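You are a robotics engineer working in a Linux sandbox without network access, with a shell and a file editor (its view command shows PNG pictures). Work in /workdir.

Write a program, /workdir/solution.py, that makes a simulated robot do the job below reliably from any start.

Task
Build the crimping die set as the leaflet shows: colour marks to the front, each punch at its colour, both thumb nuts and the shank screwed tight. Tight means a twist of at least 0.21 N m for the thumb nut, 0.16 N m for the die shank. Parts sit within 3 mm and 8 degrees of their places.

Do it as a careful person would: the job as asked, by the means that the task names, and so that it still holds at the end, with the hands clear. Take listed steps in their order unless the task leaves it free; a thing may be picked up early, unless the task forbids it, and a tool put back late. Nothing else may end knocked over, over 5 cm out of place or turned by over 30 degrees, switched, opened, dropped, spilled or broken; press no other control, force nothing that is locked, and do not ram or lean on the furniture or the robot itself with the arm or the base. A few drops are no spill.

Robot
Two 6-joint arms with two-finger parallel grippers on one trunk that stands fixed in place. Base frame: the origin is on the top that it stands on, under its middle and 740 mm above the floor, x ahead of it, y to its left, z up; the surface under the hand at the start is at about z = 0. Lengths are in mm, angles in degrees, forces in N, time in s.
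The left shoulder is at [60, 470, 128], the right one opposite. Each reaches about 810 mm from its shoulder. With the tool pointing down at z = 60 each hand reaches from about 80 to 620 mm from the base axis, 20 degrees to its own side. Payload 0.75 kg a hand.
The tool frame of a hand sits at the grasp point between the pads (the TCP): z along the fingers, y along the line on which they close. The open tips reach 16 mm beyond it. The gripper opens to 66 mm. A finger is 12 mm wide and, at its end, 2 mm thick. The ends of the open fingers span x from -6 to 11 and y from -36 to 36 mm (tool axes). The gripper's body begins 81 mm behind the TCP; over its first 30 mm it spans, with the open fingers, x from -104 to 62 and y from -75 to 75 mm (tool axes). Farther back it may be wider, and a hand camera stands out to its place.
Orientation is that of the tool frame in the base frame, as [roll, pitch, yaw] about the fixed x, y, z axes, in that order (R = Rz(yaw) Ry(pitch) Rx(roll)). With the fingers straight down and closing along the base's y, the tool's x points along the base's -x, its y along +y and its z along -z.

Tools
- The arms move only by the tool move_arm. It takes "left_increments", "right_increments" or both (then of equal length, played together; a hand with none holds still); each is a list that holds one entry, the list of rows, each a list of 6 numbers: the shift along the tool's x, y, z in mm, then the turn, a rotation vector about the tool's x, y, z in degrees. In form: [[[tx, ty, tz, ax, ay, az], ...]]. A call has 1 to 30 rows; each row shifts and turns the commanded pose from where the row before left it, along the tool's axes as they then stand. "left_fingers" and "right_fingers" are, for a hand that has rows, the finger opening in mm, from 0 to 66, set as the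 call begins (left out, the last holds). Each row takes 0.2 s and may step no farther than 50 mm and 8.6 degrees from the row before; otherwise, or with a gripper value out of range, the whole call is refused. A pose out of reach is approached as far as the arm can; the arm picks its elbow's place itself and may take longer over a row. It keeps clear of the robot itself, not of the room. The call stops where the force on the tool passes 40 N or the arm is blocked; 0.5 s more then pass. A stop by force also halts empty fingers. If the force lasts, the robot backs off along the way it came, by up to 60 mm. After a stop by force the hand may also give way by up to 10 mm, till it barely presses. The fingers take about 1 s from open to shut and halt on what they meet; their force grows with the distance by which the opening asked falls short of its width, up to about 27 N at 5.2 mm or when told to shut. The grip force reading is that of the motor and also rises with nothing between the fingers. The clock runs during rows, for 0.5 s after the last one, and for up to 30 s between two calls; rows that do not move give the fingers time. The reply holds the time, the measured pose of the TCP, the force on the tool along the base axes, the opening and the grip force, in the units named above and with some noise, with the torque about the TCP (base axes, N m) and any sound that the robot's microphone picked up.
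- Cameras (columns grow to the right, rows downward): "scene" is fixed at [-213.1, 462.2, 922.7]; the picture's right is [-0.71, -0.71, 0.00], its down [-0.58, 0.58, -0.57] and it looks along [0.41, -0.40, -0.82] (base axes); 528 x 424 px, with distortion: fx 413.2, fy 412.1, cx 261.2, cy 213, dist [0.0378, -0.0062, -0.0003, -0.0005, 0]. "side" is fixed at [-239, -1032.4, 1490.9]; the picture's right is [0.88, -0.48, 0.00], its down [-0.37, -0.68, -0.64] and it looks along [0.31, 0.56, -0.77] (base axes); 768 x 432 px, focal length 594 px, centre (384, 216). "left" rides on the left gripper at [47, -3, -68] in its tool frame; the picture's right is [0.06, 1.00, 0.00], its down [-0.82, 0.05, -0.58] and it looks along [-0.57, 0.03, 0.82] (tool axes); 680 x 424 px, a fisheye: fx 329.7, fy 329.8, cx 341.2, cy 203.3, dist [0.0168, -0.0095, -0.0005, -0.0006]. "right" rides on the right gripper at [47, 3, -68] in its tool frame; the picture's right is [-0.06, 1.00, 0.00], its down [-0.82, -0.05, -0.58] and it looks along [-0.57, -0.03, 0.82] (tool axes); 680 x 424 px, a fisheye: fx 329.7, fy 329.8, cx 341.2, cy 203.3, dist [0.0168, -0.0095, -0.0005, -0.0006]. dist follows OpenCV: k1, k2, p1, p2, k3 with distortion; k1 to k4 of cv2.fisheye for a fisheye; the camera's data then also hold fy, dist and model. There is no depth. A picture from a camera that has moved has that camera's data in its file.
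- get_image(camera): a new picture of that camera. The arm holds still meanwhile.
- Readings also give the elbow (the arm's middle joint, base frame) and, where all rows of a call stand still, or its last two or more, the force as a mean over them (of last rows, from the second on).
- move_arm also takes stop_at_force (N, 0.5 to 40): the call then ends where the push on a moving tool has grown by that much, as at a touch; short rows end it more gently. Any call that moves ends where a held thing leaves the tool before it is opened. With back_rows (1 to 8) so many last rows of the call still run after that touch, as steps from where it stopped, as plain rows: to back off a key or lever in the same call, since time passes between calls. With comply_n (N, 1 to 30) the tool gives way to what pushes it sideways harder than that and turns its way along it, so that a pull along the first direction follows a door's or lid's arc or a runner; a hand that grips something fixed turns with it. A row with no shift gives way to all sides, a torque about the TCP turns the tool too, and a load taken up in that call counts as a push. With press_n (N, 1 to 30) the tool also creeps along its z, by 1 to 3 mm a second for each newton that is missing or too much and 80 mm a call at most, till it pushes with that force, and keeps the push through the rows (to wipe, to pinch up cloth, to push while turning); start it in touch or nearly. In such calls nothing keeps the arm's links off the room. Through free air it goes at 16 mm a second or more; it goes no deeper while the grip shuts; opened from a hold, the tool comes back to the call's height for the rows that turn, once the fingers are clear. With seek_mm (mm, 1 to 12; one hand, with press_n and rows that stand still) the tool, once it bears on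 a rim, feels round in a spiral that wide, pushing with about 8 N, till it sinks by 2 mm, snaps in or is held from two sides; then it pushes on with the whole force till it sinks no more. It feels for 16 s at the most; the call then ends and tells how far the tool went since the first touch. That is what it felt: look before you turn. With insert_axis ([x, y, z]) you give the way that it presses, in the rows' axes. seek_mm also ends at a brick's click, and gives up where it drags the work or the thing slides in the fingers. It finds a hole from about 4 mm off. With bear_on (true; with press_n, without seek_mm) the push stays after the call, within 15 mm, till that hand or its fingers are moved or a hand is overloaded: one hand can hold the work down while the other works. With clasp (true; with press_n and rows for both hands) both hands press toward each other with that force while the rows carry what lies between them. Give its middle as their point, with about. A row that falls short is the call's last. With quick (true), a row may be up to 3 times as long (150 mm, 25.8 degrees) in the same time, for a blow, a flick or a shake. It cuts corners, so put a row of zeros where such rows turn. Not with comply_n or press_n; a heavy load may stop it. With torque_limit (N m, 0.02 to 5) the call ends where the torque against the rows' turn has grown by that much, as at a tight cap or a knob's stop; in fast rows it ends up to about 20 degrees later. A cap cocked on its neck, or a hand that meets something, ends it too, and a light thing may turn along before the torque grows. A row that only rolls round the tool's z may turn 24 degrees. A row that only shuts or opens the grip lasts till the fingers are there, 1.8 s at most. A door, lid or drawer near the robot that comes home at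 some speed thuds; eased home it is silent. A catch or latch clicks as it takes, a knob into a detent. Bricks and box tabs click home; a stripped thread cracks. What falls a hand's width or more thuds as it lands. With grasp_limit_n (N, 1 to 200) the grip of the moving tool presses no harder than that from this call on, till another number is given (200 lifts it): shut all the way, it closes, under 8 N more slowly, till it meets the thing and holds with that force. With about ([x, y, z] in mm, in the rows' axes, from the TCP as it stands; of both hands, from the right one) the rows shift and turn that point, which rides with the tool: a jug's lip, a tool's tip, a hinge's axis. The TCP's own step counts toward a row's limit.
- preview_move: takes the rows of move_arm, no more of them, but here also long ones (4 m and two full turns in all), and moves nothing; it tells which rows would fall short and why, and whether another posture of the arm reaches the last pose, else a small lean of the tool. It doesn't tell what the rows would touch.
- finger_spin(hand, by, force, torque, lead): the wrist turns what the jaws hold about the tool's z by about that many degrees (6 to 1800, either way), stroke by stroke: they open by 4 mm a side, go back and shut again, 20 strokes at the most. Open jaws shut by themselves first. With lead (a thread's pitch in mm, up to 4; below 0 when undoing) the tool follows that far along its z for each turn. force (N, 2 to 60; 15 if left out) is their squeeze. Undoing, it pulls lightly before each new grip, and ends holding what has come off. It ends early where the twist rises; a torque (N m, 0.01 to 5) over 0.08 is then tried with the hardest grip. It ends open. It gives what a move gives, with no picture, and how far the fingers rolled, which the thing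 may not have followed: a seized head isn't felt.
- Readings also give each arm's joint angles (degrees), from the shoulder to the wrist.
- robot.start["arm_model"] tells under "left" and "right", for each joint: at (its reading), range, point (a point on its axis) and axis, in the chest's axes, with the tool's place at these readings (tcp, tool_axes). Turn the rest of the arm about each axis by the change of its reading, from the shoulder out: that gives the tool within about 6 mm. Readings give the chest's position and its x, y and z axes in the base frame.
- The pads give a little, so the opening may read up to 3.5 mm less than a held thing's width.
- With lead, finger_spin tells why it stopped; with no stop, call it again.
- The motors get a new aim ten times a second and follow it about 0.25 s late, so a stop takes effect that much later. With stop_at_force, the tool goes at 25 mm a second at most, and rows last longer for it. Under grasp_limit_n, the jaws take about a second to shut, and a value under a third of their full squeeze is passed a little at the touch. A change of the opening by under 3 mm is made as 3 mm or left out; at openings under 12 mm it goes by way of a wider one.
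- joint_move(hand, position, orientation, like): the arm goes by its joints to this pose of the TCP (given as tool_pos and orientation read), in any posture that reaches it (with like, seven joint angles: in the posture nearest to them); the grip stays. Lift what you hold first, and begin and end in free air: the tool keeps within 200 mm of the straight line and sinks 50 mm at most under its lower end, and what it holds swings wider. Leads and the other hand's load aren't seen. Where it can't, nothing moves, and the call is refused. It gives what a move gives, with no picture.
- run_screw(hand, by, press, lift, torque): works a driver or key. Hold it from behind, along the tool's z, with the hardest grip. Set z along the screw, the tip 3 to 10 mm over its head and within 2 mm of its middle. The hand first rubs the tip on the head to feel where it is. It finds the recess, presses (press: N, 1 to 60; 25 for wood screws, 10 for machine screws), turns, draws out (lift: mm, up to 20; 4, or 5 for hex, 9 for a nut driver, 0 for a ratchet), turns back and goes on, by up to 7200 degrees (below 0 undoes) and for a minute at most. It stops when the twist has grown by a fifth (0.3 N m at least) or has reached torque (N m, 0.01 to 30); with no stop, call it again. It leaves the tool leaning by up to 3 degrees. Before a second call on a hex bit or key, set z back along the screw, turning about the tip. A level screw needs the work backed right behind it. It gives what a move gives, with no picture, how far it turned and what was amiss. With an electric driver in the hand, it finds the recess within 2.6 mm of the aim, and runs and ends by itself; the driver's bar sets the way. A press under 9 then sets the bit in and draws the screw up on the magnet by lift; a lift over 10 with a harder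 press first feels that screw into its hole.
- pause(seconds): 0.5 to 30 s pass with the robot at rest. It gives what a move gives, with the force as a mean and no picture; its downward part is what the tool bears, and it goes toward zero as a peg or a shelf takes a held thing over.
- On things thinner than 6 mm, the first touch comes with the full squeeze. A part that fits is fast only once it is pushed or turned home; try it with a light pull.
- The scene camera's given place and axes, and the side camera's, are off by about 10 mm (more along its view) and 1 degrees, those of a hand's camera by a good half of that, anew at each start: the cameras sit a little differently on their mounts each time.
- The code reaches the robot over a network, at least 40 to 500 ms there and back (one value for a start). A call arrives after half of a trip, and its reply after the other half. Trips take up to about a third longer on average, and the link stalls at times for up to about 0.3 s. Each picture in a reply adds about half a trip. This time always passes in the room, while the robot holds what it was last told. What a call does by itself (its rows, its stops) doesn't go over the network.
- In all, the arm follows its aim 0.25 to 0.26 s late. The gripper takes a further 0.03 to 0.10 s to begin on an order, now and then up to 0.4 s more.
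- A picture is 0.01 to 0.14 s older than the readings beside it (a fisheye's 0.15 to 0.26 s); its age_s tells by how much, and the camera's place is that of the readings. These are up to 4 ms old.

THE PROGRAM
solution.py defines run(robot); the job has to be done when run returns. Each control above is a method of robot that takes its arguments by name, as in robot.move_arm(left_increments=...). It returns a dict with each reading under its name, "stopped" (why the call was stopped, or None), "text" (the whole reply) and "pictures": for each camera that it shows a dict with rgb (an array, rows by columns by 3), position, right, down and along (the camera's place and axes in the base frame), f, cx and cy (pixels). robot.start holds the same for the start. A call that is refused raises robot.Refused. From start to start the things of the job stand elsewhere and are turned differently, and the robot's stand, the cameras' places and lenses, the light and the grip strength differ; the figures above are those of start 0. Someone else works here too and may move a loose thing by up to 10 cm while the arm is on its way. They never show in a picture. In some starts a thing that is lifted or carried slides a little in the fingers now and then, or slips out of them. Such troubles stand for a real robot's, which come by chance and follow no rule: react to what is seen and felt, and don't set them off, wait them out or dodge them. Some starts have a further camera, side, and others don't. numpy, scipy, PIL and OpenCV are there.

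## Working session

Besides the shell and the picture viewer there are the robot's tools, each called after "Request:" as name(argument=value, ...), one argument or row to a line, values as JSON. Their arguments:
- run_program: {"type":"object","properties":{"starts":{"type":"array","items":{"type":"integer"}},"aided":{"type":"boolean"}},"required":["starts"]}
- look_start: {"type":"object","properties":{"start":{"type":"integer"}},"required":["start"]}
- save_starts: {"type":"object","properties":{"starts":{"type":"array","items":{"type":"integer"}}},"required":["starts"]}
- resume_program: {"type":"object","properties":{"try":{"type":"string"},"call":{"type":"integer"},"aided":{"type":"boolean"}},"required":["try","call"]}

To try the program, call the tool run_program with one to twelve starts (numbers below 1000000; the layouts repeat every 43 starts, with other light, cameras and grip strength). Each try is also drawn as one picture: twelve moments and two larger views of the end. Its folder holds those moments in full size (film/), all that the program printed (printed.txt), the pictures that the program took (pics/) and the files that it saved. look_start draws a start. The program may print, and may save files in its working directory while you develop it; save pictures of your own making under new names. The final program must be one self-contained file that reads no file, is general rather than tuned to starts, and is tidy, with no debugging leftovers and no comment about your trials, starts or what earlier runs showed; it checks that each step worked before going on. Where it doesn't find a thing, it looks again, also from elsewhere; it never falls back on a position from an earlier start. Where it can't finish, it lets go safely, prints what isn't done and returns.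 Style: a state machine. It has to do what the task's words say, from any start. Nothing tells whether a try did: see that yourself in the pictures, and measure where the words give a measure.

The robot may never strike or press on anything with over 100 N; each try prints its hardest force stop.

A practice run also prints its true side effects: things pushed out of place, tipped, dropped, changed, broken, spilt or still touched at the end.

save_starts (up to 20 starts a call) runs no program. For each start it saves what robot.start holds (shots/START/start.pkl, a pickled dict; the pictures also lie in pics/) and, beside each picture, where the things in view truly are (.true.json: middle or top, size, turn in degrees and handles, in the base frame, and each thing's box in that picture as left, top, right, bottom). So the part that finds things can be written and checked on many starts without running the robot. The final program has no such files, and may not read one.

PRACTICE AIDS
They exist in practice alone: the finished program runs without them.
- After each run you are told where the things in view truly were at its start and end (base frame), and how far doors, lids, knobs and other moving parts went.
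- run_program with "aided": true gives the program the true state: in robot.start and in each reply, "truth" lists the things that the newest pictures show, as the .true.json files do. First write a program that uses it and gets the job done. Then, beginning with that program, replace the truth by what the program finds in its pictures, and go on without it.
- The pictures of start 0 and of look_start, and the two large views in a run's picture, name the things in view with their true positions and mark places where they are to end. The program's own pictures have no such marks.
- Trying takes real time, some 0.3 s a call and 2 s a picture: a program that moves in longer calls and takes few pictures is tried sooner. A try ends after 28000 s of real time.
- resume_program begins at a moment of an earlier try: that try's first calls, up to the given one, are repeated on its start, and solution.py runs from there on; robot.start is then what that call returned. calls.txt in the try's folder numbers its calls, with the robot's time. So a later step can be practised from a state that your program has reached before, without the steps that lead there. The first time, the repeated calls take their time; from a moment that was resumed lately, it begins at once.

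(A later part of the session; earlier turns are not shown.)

```bash
cd /workdir && cat src/9_job.py
```

```text
# ---------------------------------------------------------------- the job

TRIES, RELAYS = 7, 8        # setbacks, and moves by way of the table, allowed within one step of the leaflet
TIGHT_LEEWAY = 10.0         # how much wider than a part the fingers open where there is little room
STROKE = 150.0              # how far the wrist turns either way when it screws
SPARE_TORQUE = 0.11         # applied beyond what counts as tight, in N m


class Job:
    """The state machine. Each state is a method that returns the next state, or raises Trouble."""

    def __init__(self, robot):
        self.cell = Cell(robot)
        self.bench = self.cell.bench
        self.step = self.part = self.move = None
        self.seat = None            # the part's pose on the shoe that is aimed at
        self.shoe = None            # the shoe's pose as the working arm last saw it
        self.setbacks = self.relays = 0
        self.refused = []           # postures that did not work
        self.tight = set()
        self.idle_torque = 0.1      # what the wrist reads while it turns freely

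    @property
    def arm(self):
        return self.cell.arm

    def open_steps(self):
        done = [part.step for part in self.bench.parts if part.step]
        return [step for step in STEPS if step not in done or (step.torque and step not in self.tight)]

    def run(self, state):
        while state:
            note(f"== {state.__name__} t={self.arm.t:.0f} calls={CALLS[0]}"); snapshot(self, state)  #D
            try:
                state = state()
            except Trouble as trouble:
                print(f"{state.__name__}: {trouble}")
                note("TROUBLE", trouble); self.troubles = getattr(self, "troubles", 0) + 1  #D
                if self.troubles > STOP_AFTER: break  #D
                self.setbacks += 1
                state = None if state == self.finish else self.recover if self.setbacks <= TRIES else self.finish
        missing = [step.kind.name for step in self.open_steps()]
        print("Not done: " + ", ".join(missing) if missing else "The die set is built.")

    def survey(self):
        cell, bench = self.cell, self.bench
        views = cell.survey()
        for arm in cell.arms:
            arm.sightings.clear()
            cell.sight_fingers(arm, views)
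        closer = cell.calibrate_on_shoe(views)
        bare, seen = bare_table(views + closer)
        leaflet = find_leaflet(bare, seen)
        if leaflet is not None:
            bench.leaflet = leaflet_shape().moved(leaflet)
        bench.bare, self.shoe = bare, bench.shoe
        bench.update(views)
        pickle.dump((self.bench.shoe, {a.side: a.errors for a in cell.arms}), open("cal.pkl", "wb"))  #D
        return self.choose

    def choose(self):
        """Picks the next part and plans its move; like parts may take each other's seats."""
        steps = sorted(self.open_steps(), key=lambda step: not (self.part and self.part.step is step))
        if not steps:
            return self.finish
        if STOP_AT == len(STEPS) - len(steps): return None  #D
        self.step = steps[0]
        if self.part and self.part.step is self.step:
            return self.return_to_thread
        if self.bench.missing:
            return self.search
        parts = [part for part in self.bench.loose if part.kind is self.step.kind]
        options = [(self.planner(part, step).plan(), part, step) for part in parts for step in steps if step.kind is part.kind]
        options = [option for option in options if option[0]]
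        if not options and (self.refused or any(part.leeway > TIGHT_LEEWAY for part in parts)):
            self.refused.clear()
            for part in parts:
                part.leeway = TIGHT_LEEWAY
            return self.choose
        options = options or self.clearing(parts)
        if not options:
            raise Trouble(f"no way to move the {self.step.kind.name}")
        self.move, self.part, self.step = min(options, key=lambda option: option[0].cost)
        note("plan", self.part.kind.name, self.part.rest.name, self.part.place[:2, 3], self.move.arm.side, self.move.cost, self.move.rest and self.move.rest.name, self.move.target[:3, 3], self.move.arm.joints_for(self.move.target @ self.move.grasp))  #D
        return self.approach

    def planner(self, part, step, *ignored):
        return Planner(self.cell.arms, self.bench, part, step, self.refused, ignored)

    def clearing(self, blocked):
        """A move that takes away a neighbour of one of the blocked parts, best one that alone is in the way."""
        options = []
        for part, other in product(blocked, self.bench.loose):
            space = other.shape.clearance(part.shape.cloud, 90)
            if space < 90 and other is not part and other.kind is not RACK:
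                options.append((self.planner(part, self.step, other).plan() is None, space, other, part))
        for _, _, other, part in sorted(options, key=lambda option: option[:2]):
            if move := self.planner(other, self.step).put_aside(part):
                return [(move, other, self.step)]
        return []

    def search(self):
        """Looks for a missing part: where it was last known to be, on the shoe, and then over the whole table."""
        part = self.bench.missing[0]
        spots = [] if part.place is None else list(part.place[:2, 3] + ((0, 0), (-90, 0), (0, 110), (90, 0), (0, -110)))
        by_shoe = bool(spots) and (abs(apply(inverse(self.bench.shoe), part.place[:3, 3]))[:2] < (150, 90)).all()
        spots.insert(1 if by_shoe else len(spots), None)
        for spot in spots + [(x, side * y) for side in (-1, 1) for x, y in SURVEY_SPOTS]:
            if self.cell.inspect_shoe(part) if spot is None else self.cell.look_for(part, np.r_[spot, 0.0], self.setbacks % 2):
                return self.take_in(part)
        raise Trouble(f"the {part.kind.name} was not found")

    def take_in(self, part):
        """A part that was found may have fallen into a seat that is due."""
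        placed = inverse(self.bench.shoe) @ part.pose
        for step in self.open_steps():
            if step.kind is part.kind is self.step.kind and step.holds(placed):
                self.part, self.step, self.seat = part, step, step.seat @ about_z(heading(placed))
                part.step, part.rest, part.place = step, None, shift(z=THREAD_LENGTH * bool(step.torque)) @ self.seat
                return self.choose if step.torque else self.next_step
        return self.choose

    def next_step(self):
        self.setbacks, self.relays, self.refused = 0, 0, []
        return self.choose

    def approach(self):
        """Brings the open fingers over the part, and looks twice that it lies as planned."""
        cell, part, move = self.cell, self.part, self.move
        planned, opening = part.pose, spans(part, move.grasp)[1]
        cell.use(move.arm)
        cell.travel(shift(z=HOVER) @ planned @ move.grasp, OPEN)
        if not cell.sight_part(self.arm.look(), part):
            part.rest = None
            raise Trouble(f"the {part.kind.name} is not where it was")
        change = twist(inverse(planned) @ part.pose)
        if norm(change[:3]) > 9 or norm(change[3:]) > 12:
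            raise Trouble(f"the {part.kind.name} lies otherwise than planned")
        over = np.vstack(part.shape.corners)[:, 2].max() - apply(part.pose @ move.grasp, TIP)[2] + 4
        self.arm.close_in(shift(z=over + 7) @ part.pose @ move.grasp, tolerance=2, opening=opening)
        if not cell.sight_part(self.arm.look(), part):
            raise Trouble(f"the {part.kind.name} is no longer seen under the fingers")
        self.arm.close_in(shift(z=over) @ part.pose @ move.grasp)
        return self.grasp

    def refuse(self):
        """Notes that the part could not be taken like this; its place is to be found anew."""
        self.refused.append((self.arm.side, self.arm.joints))
        self.part.rest = None

    def grasp(self):
        arm, part = self.arm, self.part
        width, opening = spans(part, self.move.grasp)
        left = arm.lower(part.pose @ self.move.grasp, lambda left: 6 if left > 8 else 3, force=6)
        if left > 3.5:
            self.refuse()
            raise Trouble(f"the fingers met something beside the {part.kind.name}")
        arm.set_fingers(0)
        note("  gap", arm.friction * 10, arm.gap, width, arm.grip, twist(inverse(part.pose @ self.move.grasp) @ arm.tool))  #D
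        if not -4.5 < arm.gap - width < 1.5:
            arm.set_fingers(opening)
            self.refuse()
            raise Trouble(f"the fingers did not close on the {part.kind.name}")
        held = inverse(arm.tool) @ part.pose
        planned = inverse(self.move.grasp)
        planned[[0, 2], 3] = held[[0, 2], 3]
        self.cell.load, self.cell.held, arm.weight = part, planned, part.kind.weight
        part.place, part.rest = part.pose, None
        return self.lift

    def lift(self):
        if self.part.kind in PUNCHES:
            self.arm.rise(30, step=6)
        else:
            self.arm.rise(8)
        self.arm.rise(35)
        self.cell.get_clear(0)
        self.check_load(self.arm.look())
        return self.set_down if self.move.rest else self.align

    def check_load(self, view):
        if self.arm.gap < 3 or not self.cell.sight_load(view):
            raise Trouble(f"the {self.part.kind.name} is not seen between the fingers")

    def set_down(self):
        cell, arm, part, move = self.cell, self.arm, self.part, self.move
        cell.travel(shift(z=55) @ move.target @ inverse(cell.held))
        self.check_load(arm.look())
        goal, middle = move.target @ inverse(cell.held), apply(cell.held, (0, 0, part.kind.height / 2))
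        left = arm.lower(shift(z=-4) @ goal, lambda left: 7 if left > 16 else 2.5, force=4, points=middle) - 4
        if left > 6:
            self.bench.rule_out(move.target[:3, 3])
            raise Trouble(f"the {part.kind.name} met something over the table")
        self.let_go()
        part.rest, part.place = move.rest, move.place
        self.back_off(50)
        self.relays += 1
        if self.relays > RELAYS:
            raise Trouble(f"the {self.step.kind.name} gets no nearer to its seat")
        return self.choose

    def let_go(self, by=11):
        self.arm.weight = 0.0
        self.arm.relax()
        self.arm.set_fingers(self.arm.gap + by)
        self.cell.load = None

    def back_off(self, height):
        self.arm.rise(16, step=8)
        self.arm.rise(height - 16)

    def seat_tool(self):
        """The tool's pose that would put the held part in its seat."""
        return self.shoe @ self.seat @ inverse(self.cell.held)

    def feet(self):
        """Points of the held part that have to be right for it to go in, in the tool frame."""
        reach = 0.75 * self.part.kind.shape.bounds[:, 1, 0].max() * bool(self.part.kind.period)
        return apply(self.cell.held, [(-reach, 0, 0), (reach, 0, 0)])

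    def sight_seat(self):
        """Takes a picture, and measures in it both the held part and its seat."""
        cell, view = self.cell, self.arm.look()
        self.check_load(view)
        self.shoe = cell.sight_assembly(view, self.shoe)
        if self.shoe is None:
            raise Trouble("the shoe is not where it was")
        for host in (part for part in self.bench.parts if part.kind is self.step.host):
            fit = cell.sight_seated(view, self.shoe, host, (0.7, 0.7, 0.7, 0.4, 0.4, 0.5))
            if fit.support > 0.5:
                self.shoe = self.shoe @ fit.pose @ inverse(host.place)

    def peek_at_seat(self, over):
        """A plate hides the shoe from the hand's camera: the seat is measured from either side of it."""
        cell, shoes = self.cell, []
        obstacles, cloud = self.bench.obstacles(), cell.cloud()
        for side in (1, -1):
            back, across = unit(over[:3, 0] * (1, 1, 0)), side * over[:3, 1] * (1, 1, 0)
            tools = [shift(*a * back + b * across) @ over for a, b in ((55, 65), (25, 65), (55, 45), (0, 60), (90, 45))]
            tool = next((tool for tool in tools if self.arm.room(tool) > 1 and free_space(obstacles, cloud, tool) > 10), None)
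            if tool is not None:
                cell.travel(tool)
                self.sight_seat()
                shoes.append(self.shoe)
        if not shoes:
            raise Trouble("there is no room to look past the plate")
        self.shoe = shoes[0] @ untwist(twist(inverse(shoes[0]) @ shoes[-1]) / 2)

    def align(self):
        """Brings the held part over its seat, looking from ever nearer."""
        cell, arm, step = self.cell, self.arm, self.step
        self.shoe = self.bench.shoe
        self.seat = step.seat @ about_z(heading(inverse(self.shoe @ step.seat) @ self.move.target))
        heights = np.linspace(max(PILLAR_TOP + 8 - step.seat[2, 3], step.entry + 32), step.entry + ENTRY_HOVER, 6)
        height = next((z for z in heights if arm.room(shift(z=z) @ self.seat_tool()) > 1), heights[-1])
        hidden = step.kind in (PUNCH_PLATE, TOP_PLATE)
        sight = (lambda: self.check_load(arm.look())) if hidden else self.sight_seat
        if hidden:
            self.peek_at_seat(shift(z=min(height, step.entry + 22)) @ self.seat_tool())
        cell.travel(shift(z=height) @ self.seat_tool())
        if DROP and not getattr(self.part, "dropped", 0) and step.kind not in (PUNCH_PLATE, TOP_PLATE) and STEPS.index(step) in DROP:  #D
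            self.part.dropped = 1; r = np.random.default_rng(int(arm.t * 10)); arm.nudge(shift(*r.normal(size=2) * r.choice([4, 25]), 8) @ arm.tool); arm.set_fingers(arm.gap + 12); arm.set_fingers(0); self.troubles = getattr(self, "troubles", 0) - 1; raise Trouble("DROP " + step.kind.name)  #D
        sight()
        arm.close_in(shift(z=max(step.entry + 5, step.snug + 11)) @ self.seat_tool(), self.feet(), tolerance=1.5)
        if step.snug + 13 < step.entry:
            if arm.lower(shift(z=step.snug + 11) @ self.seat_tool(), lambda left: 7, force=5, points=self.feet()) > 4:
                raise Trouble(f"the {step.kind.name} does not go over the pillar's end")
        sight()
        arm.close_in(shift(z=step.snug + 2) @ self.seat_tool(), self.feet(), tolerance=0.5)
        return self.insert

    def offsets(self):
        """Looks at the held part, and gives how far it is beside its seat and over it."""
        self.cell.sight_load(self.arm.look())
        note("  left", *self.arm.miss(self.seat_tool(), self.feet()))  #D
        return self.arm.miss(self.seat_tool(), self.feet())

    def insert(self):
        """Lowers the part into its seat, or onto its thread; where it sticks, the hand feels for the way in."""
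        arm, step = self.arm, self.step
        home = THREAD_LENGTH + 3.5 if step.torque else step.drop + 3
        arm.lower(shift(z=-3) @ self.seat_tool(), lambda left: FINE_STEP if left > step.snug else 3 if left < 11 or step.torque else 7,
                  force=4 if step.torque else 7, points=self.feet(), guided=step.snug - 3)
        aside, left = self.offsets()
        if left > home and (aside < 0.8 or left < step.snug - 4 or self.setbacks):
            arm.seek()
            aside, left = self.offsets()
        if aside > 5 or left > max(home, min(8, step.snug - 4)):
            raise Trouble(f"the {step.kind.name} sticks {aside:.0f} mm beside its seat and {left:.0f} mm over it")
        return self.start_thread if step.torque else self.release

    def start_thread(self):
        """Gives the part its first turn while it is still pressed onto the stud."""
        arm, part = self.arm, self.part
        arm.roll(min(STROKE, arm.joints[5] + 120), down=0.5, torque_limit=0.2)
        self.let_go(14)
        part.step, part.place = self.step, shift(z=THREAD_LENGTH) @ self.seat
        return self.run_down

    def around_thread(self):
        """The tool's pose in which the fingers lie around the part on its thread, rolled as they are."""
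        tool = levelled(self.arm.tool @ about_x(180)) @ about_x(180)
        height = max(self.part.place[2, 3], self.step.seat[2, 3] + 3) + self.part.kind.pinch + TIP[2]
        tool[:3, 3] = apply(self.shoe, np.r_[self.step.seat[:2, 3], height])
        return tool

    def return_to_thread(self):
        """Brings the open hand back to a part that is on its thread but not tight yet."""
        cell, arm = self.cell, self.arm
        if self.setbacks > 1:
            cell.find_shoe_again()
        cell.use(self.move.arm)
        self.shoe = self.bench.shoe
        cell.travel(shift(z=30) @ self.shoe @ self.seat @ self.move.grasp, self.part.kind.width + 16)
        if not self.sight_thread():
            self.part.step, self.part.place = None, arm.tool
            raise Trouble(f"the {self.part.kind.name} is not on its thread")
        arm.close_in(shift(z=20) @ self.around_thread())
        arm.lower(self.around_thread(), lambda left: 4, force=5)
        return self.run_down

    def sight_thread(self):
        """Measures how far the part on the thread still is from its seat; tells whether it is seen there."""
        cell, part, view = self.cell, self.part, self.arm.look()
        shoe = cell.sight_assembly(view, self.shoe, without=part)
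        if shoe is None:
            return False
        fit = cell.sight_seated(view, shoe, part, (0.7, 0.7, 3, 1, 1, 1))
        if fit.support > 0.3:
            self.shoe, part.place = shoe, shift(z=np.clip(fit.pose[2, 3] - self.seat[2, 3], 0, THREAD_LENGTH)) @ self.seat
        return fit.support > 0.3

    def regrip(self, angle):
        """Turns the open hand to this angle, centres it on the part and shuts it."""
        arm, kind = self.arm, self.part.kind
        arm.roll(angle)
        goal = self.around_thread()
        for _ in range(4):
            aside, over = arm.miss(goal, (0, 0, 8))
            if aside < 1 and abs(over) < 1.8:
                break
            arm.nudge(goal)
        arm.set_fingers(0)
        note("  regrip", *arm.miss(goal, (0, 0, 8)), arm.gap, arm.force)  #D
        if abs(arm.gap - kind.width) > 2.5:
            self.let_go(14)
            raise Trouble(f"the fingers did not close on the {kind.name}")

    def run_down(self):
        """Screws the part down, stroke by stroke, until it starts to resist."""
        arm, part = self.arm, self.part
        for _ in range(12):
            arm.roll(0)
            self.sight_thread()
            self.regrip(-STROKE)
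            lead = THREAD_PITCH * STROKE / 180
            free = arm.roll(STROKE, down=lead + 1, torque_limit=0.15)
            note("  stroke", free, arm.joints[5], arm.torque[2], arm.gap, arm.force)  #D
            resisting = not free or arm.torque[2] > self.idle_torque + 0.1
            if not resisting:
                self.idle_torque = 0.7 * self.idle_torque + 0.3 * arm.torque[2]
            self.let_go(14)
            if resisting:
                return self.tighten
            part.place = shift(z=-lead) @ part.place
        raise Trouble(f"the {part.kind.name} does not come to its seat")

    def twist_up(self):
        """Turns on in small steps, never back, until the twist is safely over what is asked or the fingers slip."""
        arm, gap, twists = self.arm, self.arm.gap, [0.0]
        while max(twists) - 0.15 < twists[-1] < self.step.torque + SPARE_TORQUE and arm.gap > gap - 1.2 and len(twists) < 22:
            arm.roll(arm.aim[5] + 3.5)
            twists.append(arm.torque[2] - self.idle_torque)
        note("  tighten", self.idle_torque, np.array(twists) * 10, gap, arm.gap, arm.force)  #D
        arm.set_fingers(arm.gap + 14)
        arm.relax()
        return max(twists)

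    def tighten(self):
        step = self.step
        for angle in (0, 11, -17, 28):
            self.arm.roll(angle)
            self.sight_thread()
            self.regrip(angle)
            reached = self.twist_up()
            if reached < 0.08:
                return self.run_down
            if self.part.place[2, 3] > self.seat[2, 3] + 3.5:
                raise Trouble(f"the {step.kind.name} jams before its seat")
            if reached > step.torque + 0.75 * SPARE_TORQUE:
                self.tight.add(step)
                self.part.place = self.seat
                self.back_off(45)
                return self.verify
        raise Trouble(f"the fingers slip on the {step.kind.name}")

    def release(self):
        part = self.part
        self.let_go()
        part.step, part.place = self.step, self.seat
        self.back_off(45)
        return self.verify

    def verify(self):
        """Checks that the part sits in its seat: from where the hand is, then from elsewhere."""
        cell, part = self.cell, self.part
        target = apply(self.shoe @ self.seat, (0, 0, part.kind.height / 2))
        for leans in (None, (15, 25), (-12, 0)):
            view = cell.view_of(self.arm, target, (170, 210, 260), leans) if leans else self.arm.look()
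            shoe = view and cell.sight_assembly(view, self.bench.shoe, without=part)
            if shoe is not None:
                fit = cell.sight_seated(view, shoe, part, (1.5, 1.5, 3, 3, 3, 3))
                off = twist(inverse(self.seat) @ fit.pose)
                if fit.support > 0.45 and norm(off[:2]) < 3 and off[2] < 4 and norm(off[3:]) < 7:
                    self.shoe = shoe
                    return self.next_step
        self.tight.discard(self.step)
        part.step, part.place = None, self.bench.shoe @ self.seat
        raise Trouble(f"the {part.kind.name} is not seen in its seat")

    def recover(self):
        """Gets the hand clear after a setback, and works out what is in it."""
        cell, arm, part = self.cell, self.arm, self.part
        if self.bench.bare is None:
            return self.survey
        if "out of reach" in arm.text:
            self.refused.append((arm.side, arm.joints))
        arm.set_fingers(arm.opening)
        if cell.load and arm.gap < 3:
            part.place, cell.load, arm.weight = arm.tool @ cell.held, None, 0.0
            note("LOST", part.kind.name, part.place[:3, 3], apply(inverse(self.bench.shoe), part.place[:3, 3]))  #D
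        cell.get_clear()
        if not cell.load:
            return self.choose
        if self.shoe is None:
            cell.find_shoe_again()
        elif self.move.rest or (self.setbacks % 3 == 0 and part.kind not in PUNCHES):
            return self.put_down
        return self.align

    def put_down(self):
        """Plans to set the held part on the table, so that it can be taken anew."""
        self.move = self.planner(self.part, self.step).put_down(self.arm, inverse(self.cell.held))
        if not self.move:
            raise Trouble(f"no place to put the {self.part.kind.name} down")
        return self.set_down

    def finish(self):
        """Sets down whatever is still in the hand, and takes the hands clear."""
        if self.cell.load:
            try:
                self.cell.get_clear()
                self.put_down()()
            except Trouble:
                self.arm.lower(shift(z=-400) @ self.arm.tool, lambda left: 6, force=4)
                self.let_go()
        self.cell.get_clear()
        self.cell.park()


def run(robot):
    job = Job(robot)
    job.run(job.survey)
```

```bash
cd /workdir && cat src/8_cell.py src/6_bench.py
```

```text
# ---------------------------------------------------------------- looking and getting about

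SURVEY_SPOTS = ((230, 350), (400, 350), (520, 300), (500, 90), (370, 110), (230, 100), (80, 110), (90, 280))


def finger_offset(view):
    """Where, within 16 mm of their supposed place, the dark fingers stand out best from the picture."""
    edges, bright = finger_edges(view.gap).edges, cv2.GaussianBlur(view.lab[..., 0], (0, 0), 2)
    pixels, normals = view.image_edges(view.tool, edges[:, :3], edges[:, 3:])
    middles = np.repeat(pixels.reshape(2, -1, 2).mean(1), len(pixels) // 2, axis=0)
    outward = normals * np.sign(((pixels - middles) * normals).sum(1, keepdims=True))
    offsets = np.array(list(product(np.arange(-16, 17, 1.6), repeat=3)))
    pixels = project(apply(inverse(view.arm.mount), edges[:, :3] + offsets[:, None]))
    contrast = sample(bright, pixels + 5 * outward) - sample(bright, pixels - 5 * outward)
    return offsets[np.clip(contrast, -15, 15).mean(1).argmax()]


def guess_shoe(view, assembly, covers):
    """Looks for the shoe by its colour and edges, without a hint of its place."""
    likeness, best = view.likeness("shoe"), Fit(np.eye(4))
    for middle, _, _ in view.blobs(likeness, 1500)[:2]:
        x, y, _ = view.ground(middle, SHOE_TOP)
        options = [view.overlap(likeness, SHOE_BLOCK, on_table(x, y, yaw), 40) for yaw in range(0, 180, 6)]
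        score, place = max(options, key=lambda option: option[0])
        if score > 0.2:
            place = view.overlap(likeness, SHOE_BLOCK, place, 10)[1]
            fit = view.fit(assembly, place, covers, (25, 25, 25, 6, 6, 6), (9, 7, 5, 4, 3, 2, 1.5, 1.2, 1.2))
            best = max(best, fit, key=lambda fit: fit.support * fit.count)
    return best


def front_vote(view, shoe):
    """How much brighter the place of the shoe's white front mark is than the place opposite."""
    spots = apply(shoe, [FRONT_MARK, np.multiply(FRONT_MARK, (-1, -1, 1))])
    pixels = view.pixels(spots)
    if not (in_picture(pixels) * sample(view.open_pixels, pixels)).all() or SHOE.moved(shoe).hides(view.camera[:3, 3], spots + (0, 0, 3), 2).any():
        return 0.0
    front, back = sample(cv2.GaussianBlur(view.lab[..., 0], (0, 0), 1.5), pixels)
    return front - back


class Cell:
    """Both arms at the bench, one working at a time, and what is in the working hand."""

    def __init__(self, robot):
        self.arms = [Arm(robot, "right"), Arm(robot, "left")]
        self.bench = Bench()
        self.arm = self.arms[1]
        self.load = None            # the part in the hand
        self.held = np.eye(4)       # its pose in the tool frame

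    def use(self, arm):
        if arm is not self.arm:
            self.park()
            self.arm = arm

    def park(self):
        self.travel(shift(330, SHOULDER[self.arm.side][1], 230) @ pointing_down(0), OPEN)

    def cloud(self):
        """Points over the hand and its load, in the tool frame."""
        if self.load:
            return np.vstack([gripper_cloud(self.arm.gap), apply(self.held, self.load.kind.shape.cloud)])
        return np.vstack([gripper_cloud(OPEN), gripper_cloud(min(self.arm.gap, 40))])

    def travel(self, goal, opening=None):
        arm = self.arm
        if not arm.aim_known:
            arm.regain_aim()
        arm.sweep(route(arm, goal, self.bench.obstacles(), self.cloud()), None if self.load else opening, 0.7 if self.load else 1)

    def get_clear(self, over_table=58):
        """Rises straight up until the hand and its load are over what stands around them."""
        lowest = min(apply(self.arm.tool, self.cloud()), key=lambda point: point[2])
        near_shoe = (abs(apply(inverse(self.bench.shoe), lowest))[:2] < (115, 57)).all()
        height = (PILLAR_TOP + 10 if near_shoe else over_table) - lowest[2]
        if height > 0:
            self.arm.rise(height, step=8)

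    def view_of(self, arm, target, distances=(350, 420), leans=(-12, 0, 12), past=Shape(), unlike=()):
        """Takes a picture from the handiest viewpoint that sees the target past a shape and unlike other pictures; or None."""
        def effort(option):
            tool, distance, lean = option
            likeness = max((unit(target - view.camera[:3, 3]) @ unit(target - (tool @ arm.mount)[:3, 3]) for view in unlike), default=0)
            moving = abs(arm.joints_for(tool) - arm.joints) @ (1, 1, 1, 0.7, 0.7, 0.4) / 4
            return moving + 40 * distances.index(distance) + 25 * leans.index(lean) + 900 * max(0, likeness - 0.6)

        target, obstacles, cloud = np.array(target, float), self.bench.obstacles(), self.cloud()
        for tool, _, _ in sorted(viewpoints(arm, target, distances, leans), key=effort):
            if free_space(obstacles, cloud, tool) > TRAVEL_MARGIN + 5 and not past.hides((tool @ arm.mount)[:3, 3], target[None], grow=6).any():
                self.use(arm)
                self.travel(tool, OPEN)
                return arm.look()
        return None

    def look_for(self, part, spot, other_side):
        """Looks for a missing part on the table about a spot; tells whether it is there."""
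        view = self.view_of(self.nearest_arm(spot), spot, (250, 300, 360, 420), (0, 12, -12) if other_side else (-12, 0, 12))
        if view:
            self.bench.update([view], any_way=[part.kind])
        return part.rest is not None and self.inspect(part)

    def inspection(self, part, target, arms, distances, past=Shape()):
        views = []
        for arm in arms:
            view = self.view_of(arm, target, distances, (22, 10, 34, -5), past, views)
            views += [view] * bool(view)
        return Inspection(part.kind, views, self.bench.obstacles(part), self.bench.lookalikes(part))

    def inspect(self, part):
        """Looks at a part on the table from two sides to tell how it lies; tells whether it is there."""
        target = np.r_[part.place[:2, 3], 12]
        inspection = self.inspection(part, target, [self.nearest_arm(target)] * 2, (170, 210, 260, 320), self.bench.obstacles(part))
        options = list(inspection.on_table(target))
        if len(inspection.views) > 1 and all(option.score < 0.5 for option in options):
            options += inspection.tumbled(target, 50)
        note("identify", part.kind.name, [v.n for v in inspection.views], [(o.rest.name, round(float(o.score), 2)) for o in sorted(options, key=lambda o: -o.score)[:14:2]])  #D
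        return self.take_best(part, options, 0.3) if inspection.views else True

    def inspect_shoe(self, part):
        """Looks for a part on the shoe and against it, from all round; tells whether it is there."""
        target = self.bench.shoe[:3, 3] + (0, 0, 45)
        arms = sorted(self.arms, key=lambda arm: arm is not self.arm)
        inspection = self.inspection(part, target, [arm for arm in arms for _ in range(3 if arm is self.nearest_arm(target) else 2)], (240, 290, 340))
        options = list(inspection.tumbled(target, 150))
        note("on shoe", part.kind.name, [v.n for v in inspection.views], [(o.rest.name, round(float(o.score), 2), apply(inverse(self.bench.shoe) @ o.pose, (0, 0, o.kind.height / 2)), o.pose[:3, 2]) for o in sorted(options, key=lambda o: -o.score)[:3]])  #D
        return self.take_best(part, options, 0.33)

    @staticmethod
    def take_best(part, options, least):
        best = max(options, key=lambda option: option.score, default=Part(part.kind))
        part.rest, part.place = (best.rest, best.place) if best.score > least else (None, part.place)
        return part.rest is not None

    def nearest_arm(self, point):
        return min(self.arms, key=lambda arm: norm(point[:2] - SHOULDER[arm.side][:2]))

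    def survey(self):
        """Pictures of the whole table."""
        views = (self.view_of(arm, (x, np.copysign(y, SHOULDER[arm.side][1]), 0)) for arm in self.arms for x, y in SURVEY_SPOTS)
        return [view for view in views if view]

    def covers(self, view):
        """The fingers and their load."""
        return view.covers() + self.load.kind.shape.moved(view.tool @ self.held) if self.load else view.covers()

    def sight_fingers(self, arm, views):
        """Finds how the camera sits on the hand, from the mean of its pictures, in which only the fingers are sharp."""
        view = View(arm, np.mean([view.rgb for view in views if view.arm is arm], axis=0))
        tool = view.tool
        fit = view.fit(finger_edges(view.gap), tool, Shape(), (12, 12, 12, 0.7, 0.7, 0.7), (6, 4, 3, 2, 1.5, 1.2), tool @ shift(*finger_offset(view)))
        note("fingers", arm.side, fit.support, twist(inverse(tool) @ fit.pose))  #D
        if fit.support < 0.6:
            raise Trouble(f"the {arm.side} camera does not show its fingers")
        arm.note_sighting(view, "fingers", fit)
        calibrate([arm], np.eye(4))

    def sight_shoe(self, view):
        """Adds the shoe in this picture to the calibration; tells whether it was seen well."""
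        shoe, covers = self.bench.shoe, view.covers()
        fit = view.fit(SHOE, shoe, covers, (15, 15, 15, 4, 4, 4), (5, 4, 3, 2, 1.5, 1.2, 1.2), view.slide(SHOE, shoe, covers, 24))
        if fit.support < 0.8 and (guess := guess_shoe(view, SHOE, covers)).support > fit.support and apart(guess.pose, shoe) < 90:
            place = guess.pose @ about_z(180 * (guess.pose[:3, 0] @ shoe[:3, 0] < 0))
            fit = view.fit(SHOE, place, covers, (15, 15, 15, 4, 4, 4), (1.5, 1.2))
        note("shoe", view.n, view.arm.side, fit.support, fit.count, twist(inverse(shoe) @ fit.pose))  #D
        if fit.support > 0.7 and fit.count > 150:
            view.arm.note_sighting(view, "shoe", fit)
            self.bench.shoe = calibrate(self.arms, shoe)
            return True
        return False

    def circle_shoe(self, arm):
        """Pictures of the shoe from postures that differ as much as they can."""
        obstacles, cloud = self.bench.obstacles(), gripper_cloud(OPEN)
        options = [(arm.joints_for(tool), tool, distance)
                   for tool, distance, _ in viewpoints(arm, self.bench.shoe[:3, 3] + (0, 0, 30), (250, 300, 360, 440), (-25, -10, 5, 20, 35))
                   if tool[2, 3] > 150 and free_space(obstacles, cloud, tool, 60) > 50]
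        if not options:
            raise Trouble(f"the {arm.side} camera cannot get a view of the shoe")
        chosen = [min(options, key=lambda option: option[2] + abs(option[0][3:] - (0, 70, 0)).sum())]
        for _ in range(7):
            chosen.append(max(options, key=lambda option: min(norm((option[0] - q) * (1, 1, 1, 1, 1, 0.6)) for q, _, _ in chosen) - option[2] / 6))
        self.use(arm)
        while chosen:
            _, tool, _ = chosen.pop(int(np.argmin([abs(q - arm.joints).max() for q, _, _ in chosen])))
            self.travel(tool)
            yield arm.look()

    def calibrate_on_shoe(self, survey):
        """Finds the shoe, the arms' errors and the shoe's front; gives the pictures taken for it."""
        bluest = sorted(survey, key=lambda view: -view.likeness("shoe").sum())[:5]
        fit = max((guess_shoe(view, SHOE, view.covers()) for view in bluest), key=lambda fit: fit.support * fit.count)
        if fit.support < 0.55:
            raise Trouble("the shoe was not found")
        self.bench.shoe = on_table(*fit.pose[:2, 3], heading(fit.pose))
        views, missed = [], []
        for arm in self.arms[::-1]:
            for view in self.circle_shoe(arm):
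                views.append(view)
                if not self.sight_shoe(view):
                    missed.append(view)
        for view in survey + missed:
            if in_picture(view.pixels(self.bench.shoe[:3, 3]), 40):
                self.sight_shoe(view)
        if min(len(arm.sightings) for arm in self.arms) < 4:
            raise Trouble("the shoe was not seen well enough to calibrate the arms")
        votes = [front_vote(view, self.bench.shoe) for view in views]
        note("front", np.array(votes))  #D
        if sum(votes) < 0:
            self.bench.shoe = self.bench.shoe @ about_z(180)
            for arm in self.arms:
                arm.sightings.clear()
        return views

    def sight_part(self, view, part):
        """Refines the place of a part on the table; tells whether it is there."""
        kind, rest = part.kind, part.rest
        covers = view.covers() + self.bench.obstacles(part)
        score, place = view.overlap(view.likeness(kind.colour), rest.patch, part.place, 24)
        fits = [fit_lying(view, kind, rest, start, covers) for start in (part.place, place, view.slide(rest.shape, part.place, covers, 16))]
        fit = max(fits, key=lambda fit: fit.support)
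        note("  part", view.n, kind.name, rest.name, score, fit.support, fit.count, twist(inverse(part.place) @ fit.pose))  #D
        FITS.append(("part", view.n, kind.name, rest.name, fit.pose @ rest.part, fit.support))  #D
        if score < 0.15 or fit.support < 0.35 or score + 1.5 * fit.support < 1.15:
            return False
        part.place = levelled(fit.pose)
        return True

    def sight_load(self, view):
        """Refines how the part sits between the fingers, where it may have slid or tipped; tells whether it is seen there."""
        def fitted(change, doubt=0.0):
            fit = view.fit(shape, place @ change, covers, (3, 0.6, 3, 1.5, 3, 1.5), (5, 3, 2, 1.5, 1.2, 1.2))
            return fit.support + 0.7 * view.contrast(kind.colour, patch, fit.pose) - doubt, fit

        kind, pinch = self.load.kind, shift(*TIP - (0, 0, 4))
        shape, patch = (shape.moved(inverse(pinch) @ self.held) for shape in (kind.shape, kind.patch or kind.shape))
        place, covers = view.tool @ pinch, view.covers() + self.bench.assembly().moved(self.bench.shoe)
        options = [fitted(np.eye(4))]
        if options[0][1].support < 0.6:
            options += [fitted(shift(*way * length), 0.12) for way in (-place[2, :3], np.eye(3)[2]) for length in (-6, -3, 2, 4, 6, 8, 10, 13)]
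            options += [fitted(pose((x, 0, z), (0, tilt, 0)), 0.33) for x, z, tilt in product((0, -3, 3), (0, 5), (-14, -7, 7, 14))]
        score, best = max(options, key=lambda option: option[0])
        note("  load", view.n, options[0][0], options[0][1].support, score, best.support, best.count, twist(inverse(place) @ best.pose))  #D
        FITS.append(("load", view.n, kind.name, None, best.pose @ inverse(pinch) @ self.held, best.support))  #D
        if best.support < 0.25 or max(score - 0.3, best.support) < 0.42:
            return False
        self.held = pinch @ inverse(place) @ best.pose @ inverse(pinch) @ self.held
        return True

    def sight_assembly(self, view, shoe, without=None):
        """The shoe's pose as this picture shows it, starting from a guess."""
        assembly, covers = self.bench.assembly(without), self.covers(view)
        if without:
            covers += without.shape.moved(shoe)
        doubt = 3, 3, 2, 0.5, 0.5, 1.5
        fit = view.fit(assembly, shoe, covers, doubt, (4, 3, 2, 1.5, 1.2, 1.2))
        if fit.support < 0.6:
            fit = max(fit, view.fit(assembly, view.slide(assembly, shoe, covers, 30), covers, doubt), key=lambda fit: fit.support)
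        note("  shoe", view.n, fit.support, fit.count, twist(inverse(shoe) @ fit.pose))  #D
        FITS.append(("shoe", view.n, [(p.kind.name, p.place) for p in self.bench.parts if p.step and p is not without], None, fit.pose, fit.support))  #D
        if fit.support < 0.42:
            return None
        self.bench.shoe = on_table(*fit.pose[:2, 3], heading(fit.pose))
        return fit.pose

    def sight_seated(self, view, shoe, part, doubt):
        """Fits one part on the shoe; the fit's pose is in the shoe's frame."""
        shape, place = part.kind.shape, shoe @ part.place
        covers = self.covers(view) + self.bench.assembly(without=part).moved(shoe)
        starts = place, view.slide(shape, place, covers, 10)
        fit = max((view.fit(shape, place, covers, doubt, (3, 2, 1.5, 1.2, 1.2), start) for start in starts), key=lambda fit: fit.support)
        FITS.append(("seated", view.n, part.kind.name, shoe @ part.place, fit.pose, fit.support))  #D
        fit.pose = inverse(shoe) @ fit.pose
        note("  seated", view.n, part.kind.name, fit.support, fit.count, twist(inverse(part.step.seat) @ fit.pose)[:5])  #D
        return fit

    def find_shoe_again(self):
        """Looks for the shoe from farther off, where it was and anywhere else in the picture."""
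        bench = self.bench
        for arm, leans in product([self.arm] if self.load else self.arms, ((0, -12), (12, 24))):
            view = self.view_of(arm, bench.shoe[:3, 3] + (0, 0, 30), (330, 400, 470), leans)
            if view and self.sight_assembly(view, bench.shoe) is not None:
                return
            fit = view and guess_shoe(view, bench.assembly(), self.covers(view))
            if fit and fit.support > 0.5:
                bench.shoe = on_table(*fit.pose[:2, 3], heading(fit.pose) + 180 * (fit.pose[:3, 0] @ bench.shoe[:3, 0] < 0))
                return
        raise Trouble("the shoe was not found again")


# ---------------------------------------------------------------- the bench and the ways across it

SIGHT = np.array([341.0, 120.0])     # the pixel at which things are looked at: clear of the fingers
TRAVEL_MARGIN = 24.0


class Bench:
    """What is known to stand on the table."""

    def __init__(self):
        self.shoe = None
        self.leaflet = leaflet_shape(760).moved(shift(470))
        self.parts = [Part(step.kind) for step in STEPS] + [Part(RACK)]
        self.bare = None

    @property
    def loose(self):
        return [part for part in self.parts if part.rest is not None]

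    @property
    def missing(self):
        return [part for part in self.parts if part.rest is None and not part.step and part.kind is not RACK]

    def assembly(self, without=None):
        """The shoe with all that is on it, in its own frame."""
        return sum((part.shape for part in self.parts if part.step and part is not without), SHOE)

    def fixtures(self):
        if self.shoe is None:
            return MAST + ARM_BASES + self.leaflet + Shape().box(300, 400, 0, 130, x=300)
        return MAST + ARM_BASES + self.leaflet + self.assembly().moved(self.shoe)

    def obstacles(self, *without):
        return sum((part.shape for part in self.loose if part not in without), self.fixtures())

    def lookalikes(self, part):
        """The known things that have a colour of this part."""
        colours = set(part.kind.colour.split())
        others = [other for other in self.parts if other is not part and colours & set(other.kind.colour.split())]
        seated = sum((other.shape for other in others if other.step), PILLARS if "steel" in colours else Shape())
        return sum((other.shape for other in others if other.rest), seated.moved(self.shoe) + MAST + ARM_BASES + self.leaflet)

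    def is_bare(self, points):
        cells = np.round((np.asarray(points)[:, :2] - MAP_CORNER) / MAP_CELL).astype(int)
        return self.bare[tuple(np.clip(cells, 0, np.subtract(self.bare.shape, 1)).T)] > 0.5

    def rule_out(self, point):
        """Notes that the table is not free about this point."""
        self.bare[norm(MAP_POINTS[..., :2] - point[:2], 2) < 35] = 0

    def is_on_table(self, part):
        x, y = part.place[:2, 3]
        ring = [(x + 45 * np.cos(a), y + 45 * np.sin(a)) for a in np.arange(16) * np.pi / 8]
        return -45 < x < 740 and abs(y) < 640 and self.is_bare(ring).mean() > 0.4

    def update(self, views, any_way=()):
        """Takes in where the pictures show the loose parts; a part that has gone from its place counts as lost."""
        wanted = [part for part in self.parts if not part.step]
        fixtures = self.fixtures()
        found = [part for part in find_parts(views, list(dict.fromkeys(part.kind for part in wanted)), fixtures, any_way)
                 if part.score > 0.4 and self.is_on_table(part)]
        clears = [view.clear_of(fixtures) for view in views]
        unconfirmed = []
        for part in wanted:
            same = [new for new in found if new.kind is part.kind and part.rest and apart(new.place, part.place) < 20]
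            if same:
                found.remove(same[0])
                part.rest, part.place = same[0].rest, same[0].place
                continue
            if part.rest and part.kind is not RACK:
                likenesses = [view.likeness(part.kind.colour) for view in views]
                evidence = colour_evidence(part, views, likenesses, clears)
                if evidence is not None and evidence < 0.2:
                    part.rest = None
            unconfirmed.append(part)
        for new in found:
            owners = [part for part in unconfirmed if part.kind is new.kind
                      and (part.rest is None or (new.score > 0.6 and apart(new.place, part.place) < 125))]
            if owners and not any(clash(new, part) for part in self.loose if part not in owners):
                part = min(owners, key=lambda part: part.rest is not None)
                part.rest, part.place = new.rest, new.place
                unconfirmed.remove(part)
                note("found", part.kind.name, part.rest.name, new.score, part.place[:3, 3], heading(part.place))  #D


def free_space(obstacles, cloud, tool, enough=40.0):
    points = apply(tool, cloud)
    return min(obstacles.clearance(points, enough), points[:, 2].min())


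def raised(arm, joints, height):
    """Joint angles that lift the tool to the height, or as near to it as the arm gets."""
    tool = arm.tool_at(joints)
    lifted = shift(z=max(0.0, height - tool[2, 3])) @ tool
    inward = unit(np.r_[SHOULDER[arm.side][:2] - tool[:2, 3], 0])
    for pull in (0, 15, 30, 50, 75, 100, -25, -50):
        candidate = arm.joints_for(shift(*pull * inward) @ lifted)
        if joint_room(candidate) > min(0, joint_room(joints) - 1):
            return candidate
    return joints


def route(arm, goal, obstacles, cloud):
    """Joint waypoints from where the arm is to the goal: up, across and down, no higher than needed."""
    start, end = arm.joints, arm.joints_for(goal)
    ends = [(tool[:3, 3], free_space(obstacles, cloud, tool) - 4) for tool in (arm.tool, goal)]

    def spare(q):
        tool = arm.tool_at(q)
        needed = min([TRAVEL_MARGIN] + [space + 0.15 * norm(tool[:3, 3] - place) for place, space in ends])
        return free_space(obstacles, cloud, tool) - needed

    def least_spare(path):
        least = np.inf
        for a, b in zip([start] + path, path):
            for q in np.linspace(a, b, 2 + int(abs(a - b) @ (8, 8, 6, 3, 3, 2) / 20))[1:]:
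                least = min(least, spare(q))
                if least < best[0]:
                    return least
        return least

    def paths():
        if abs(start - end).max() < 25:
            yield [end]
        for height in (130, 165, 200, 240, 290):
            yield [raised(arm, start, height), raised(arm, end, height), end]
        chance = np.random.default_rng(0)
        for scatter in np.linspace(5, 35, 40):
            up, over = raised(arm, start, 240), raised(arm, end, 240)
            yield [up, np.clip((up + over) / 2 + scatter * chance.normal(size=6), JOINT_LOW, JOINT_HIGH), over, end]

    best = -14.0, None
    for path in paths():
        best = max(best, (least_spare(path), path), key=lambda option: option[0])
        if best[0] >= 0:
            break
    if best[1] is None:
        raise Trouble(f"no clear way for the {arm.side} arm")
    return best[1]


def viewpoints(arm, target, distances, leans):
    """Reachable tool poses from which the camera sees the target clear of the fingers."""
    sight = arm.mount[:3, :3] @ rays(SIGHT)
    for distance, lean, yaw in product(distances, leans, range(0, 360, 20)):
        tool = pointing_down(yaw, lean)
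        tool[:3, 3] = target - tool[:3, :3] @ (arm.mount[:3, 3] + distance * sight)
        if arm.room(tool) > 3 and norm(tool[:2, 3] - SHOULDER[arm.side][:2]) > 170:
            yield tool, distance, lean
```

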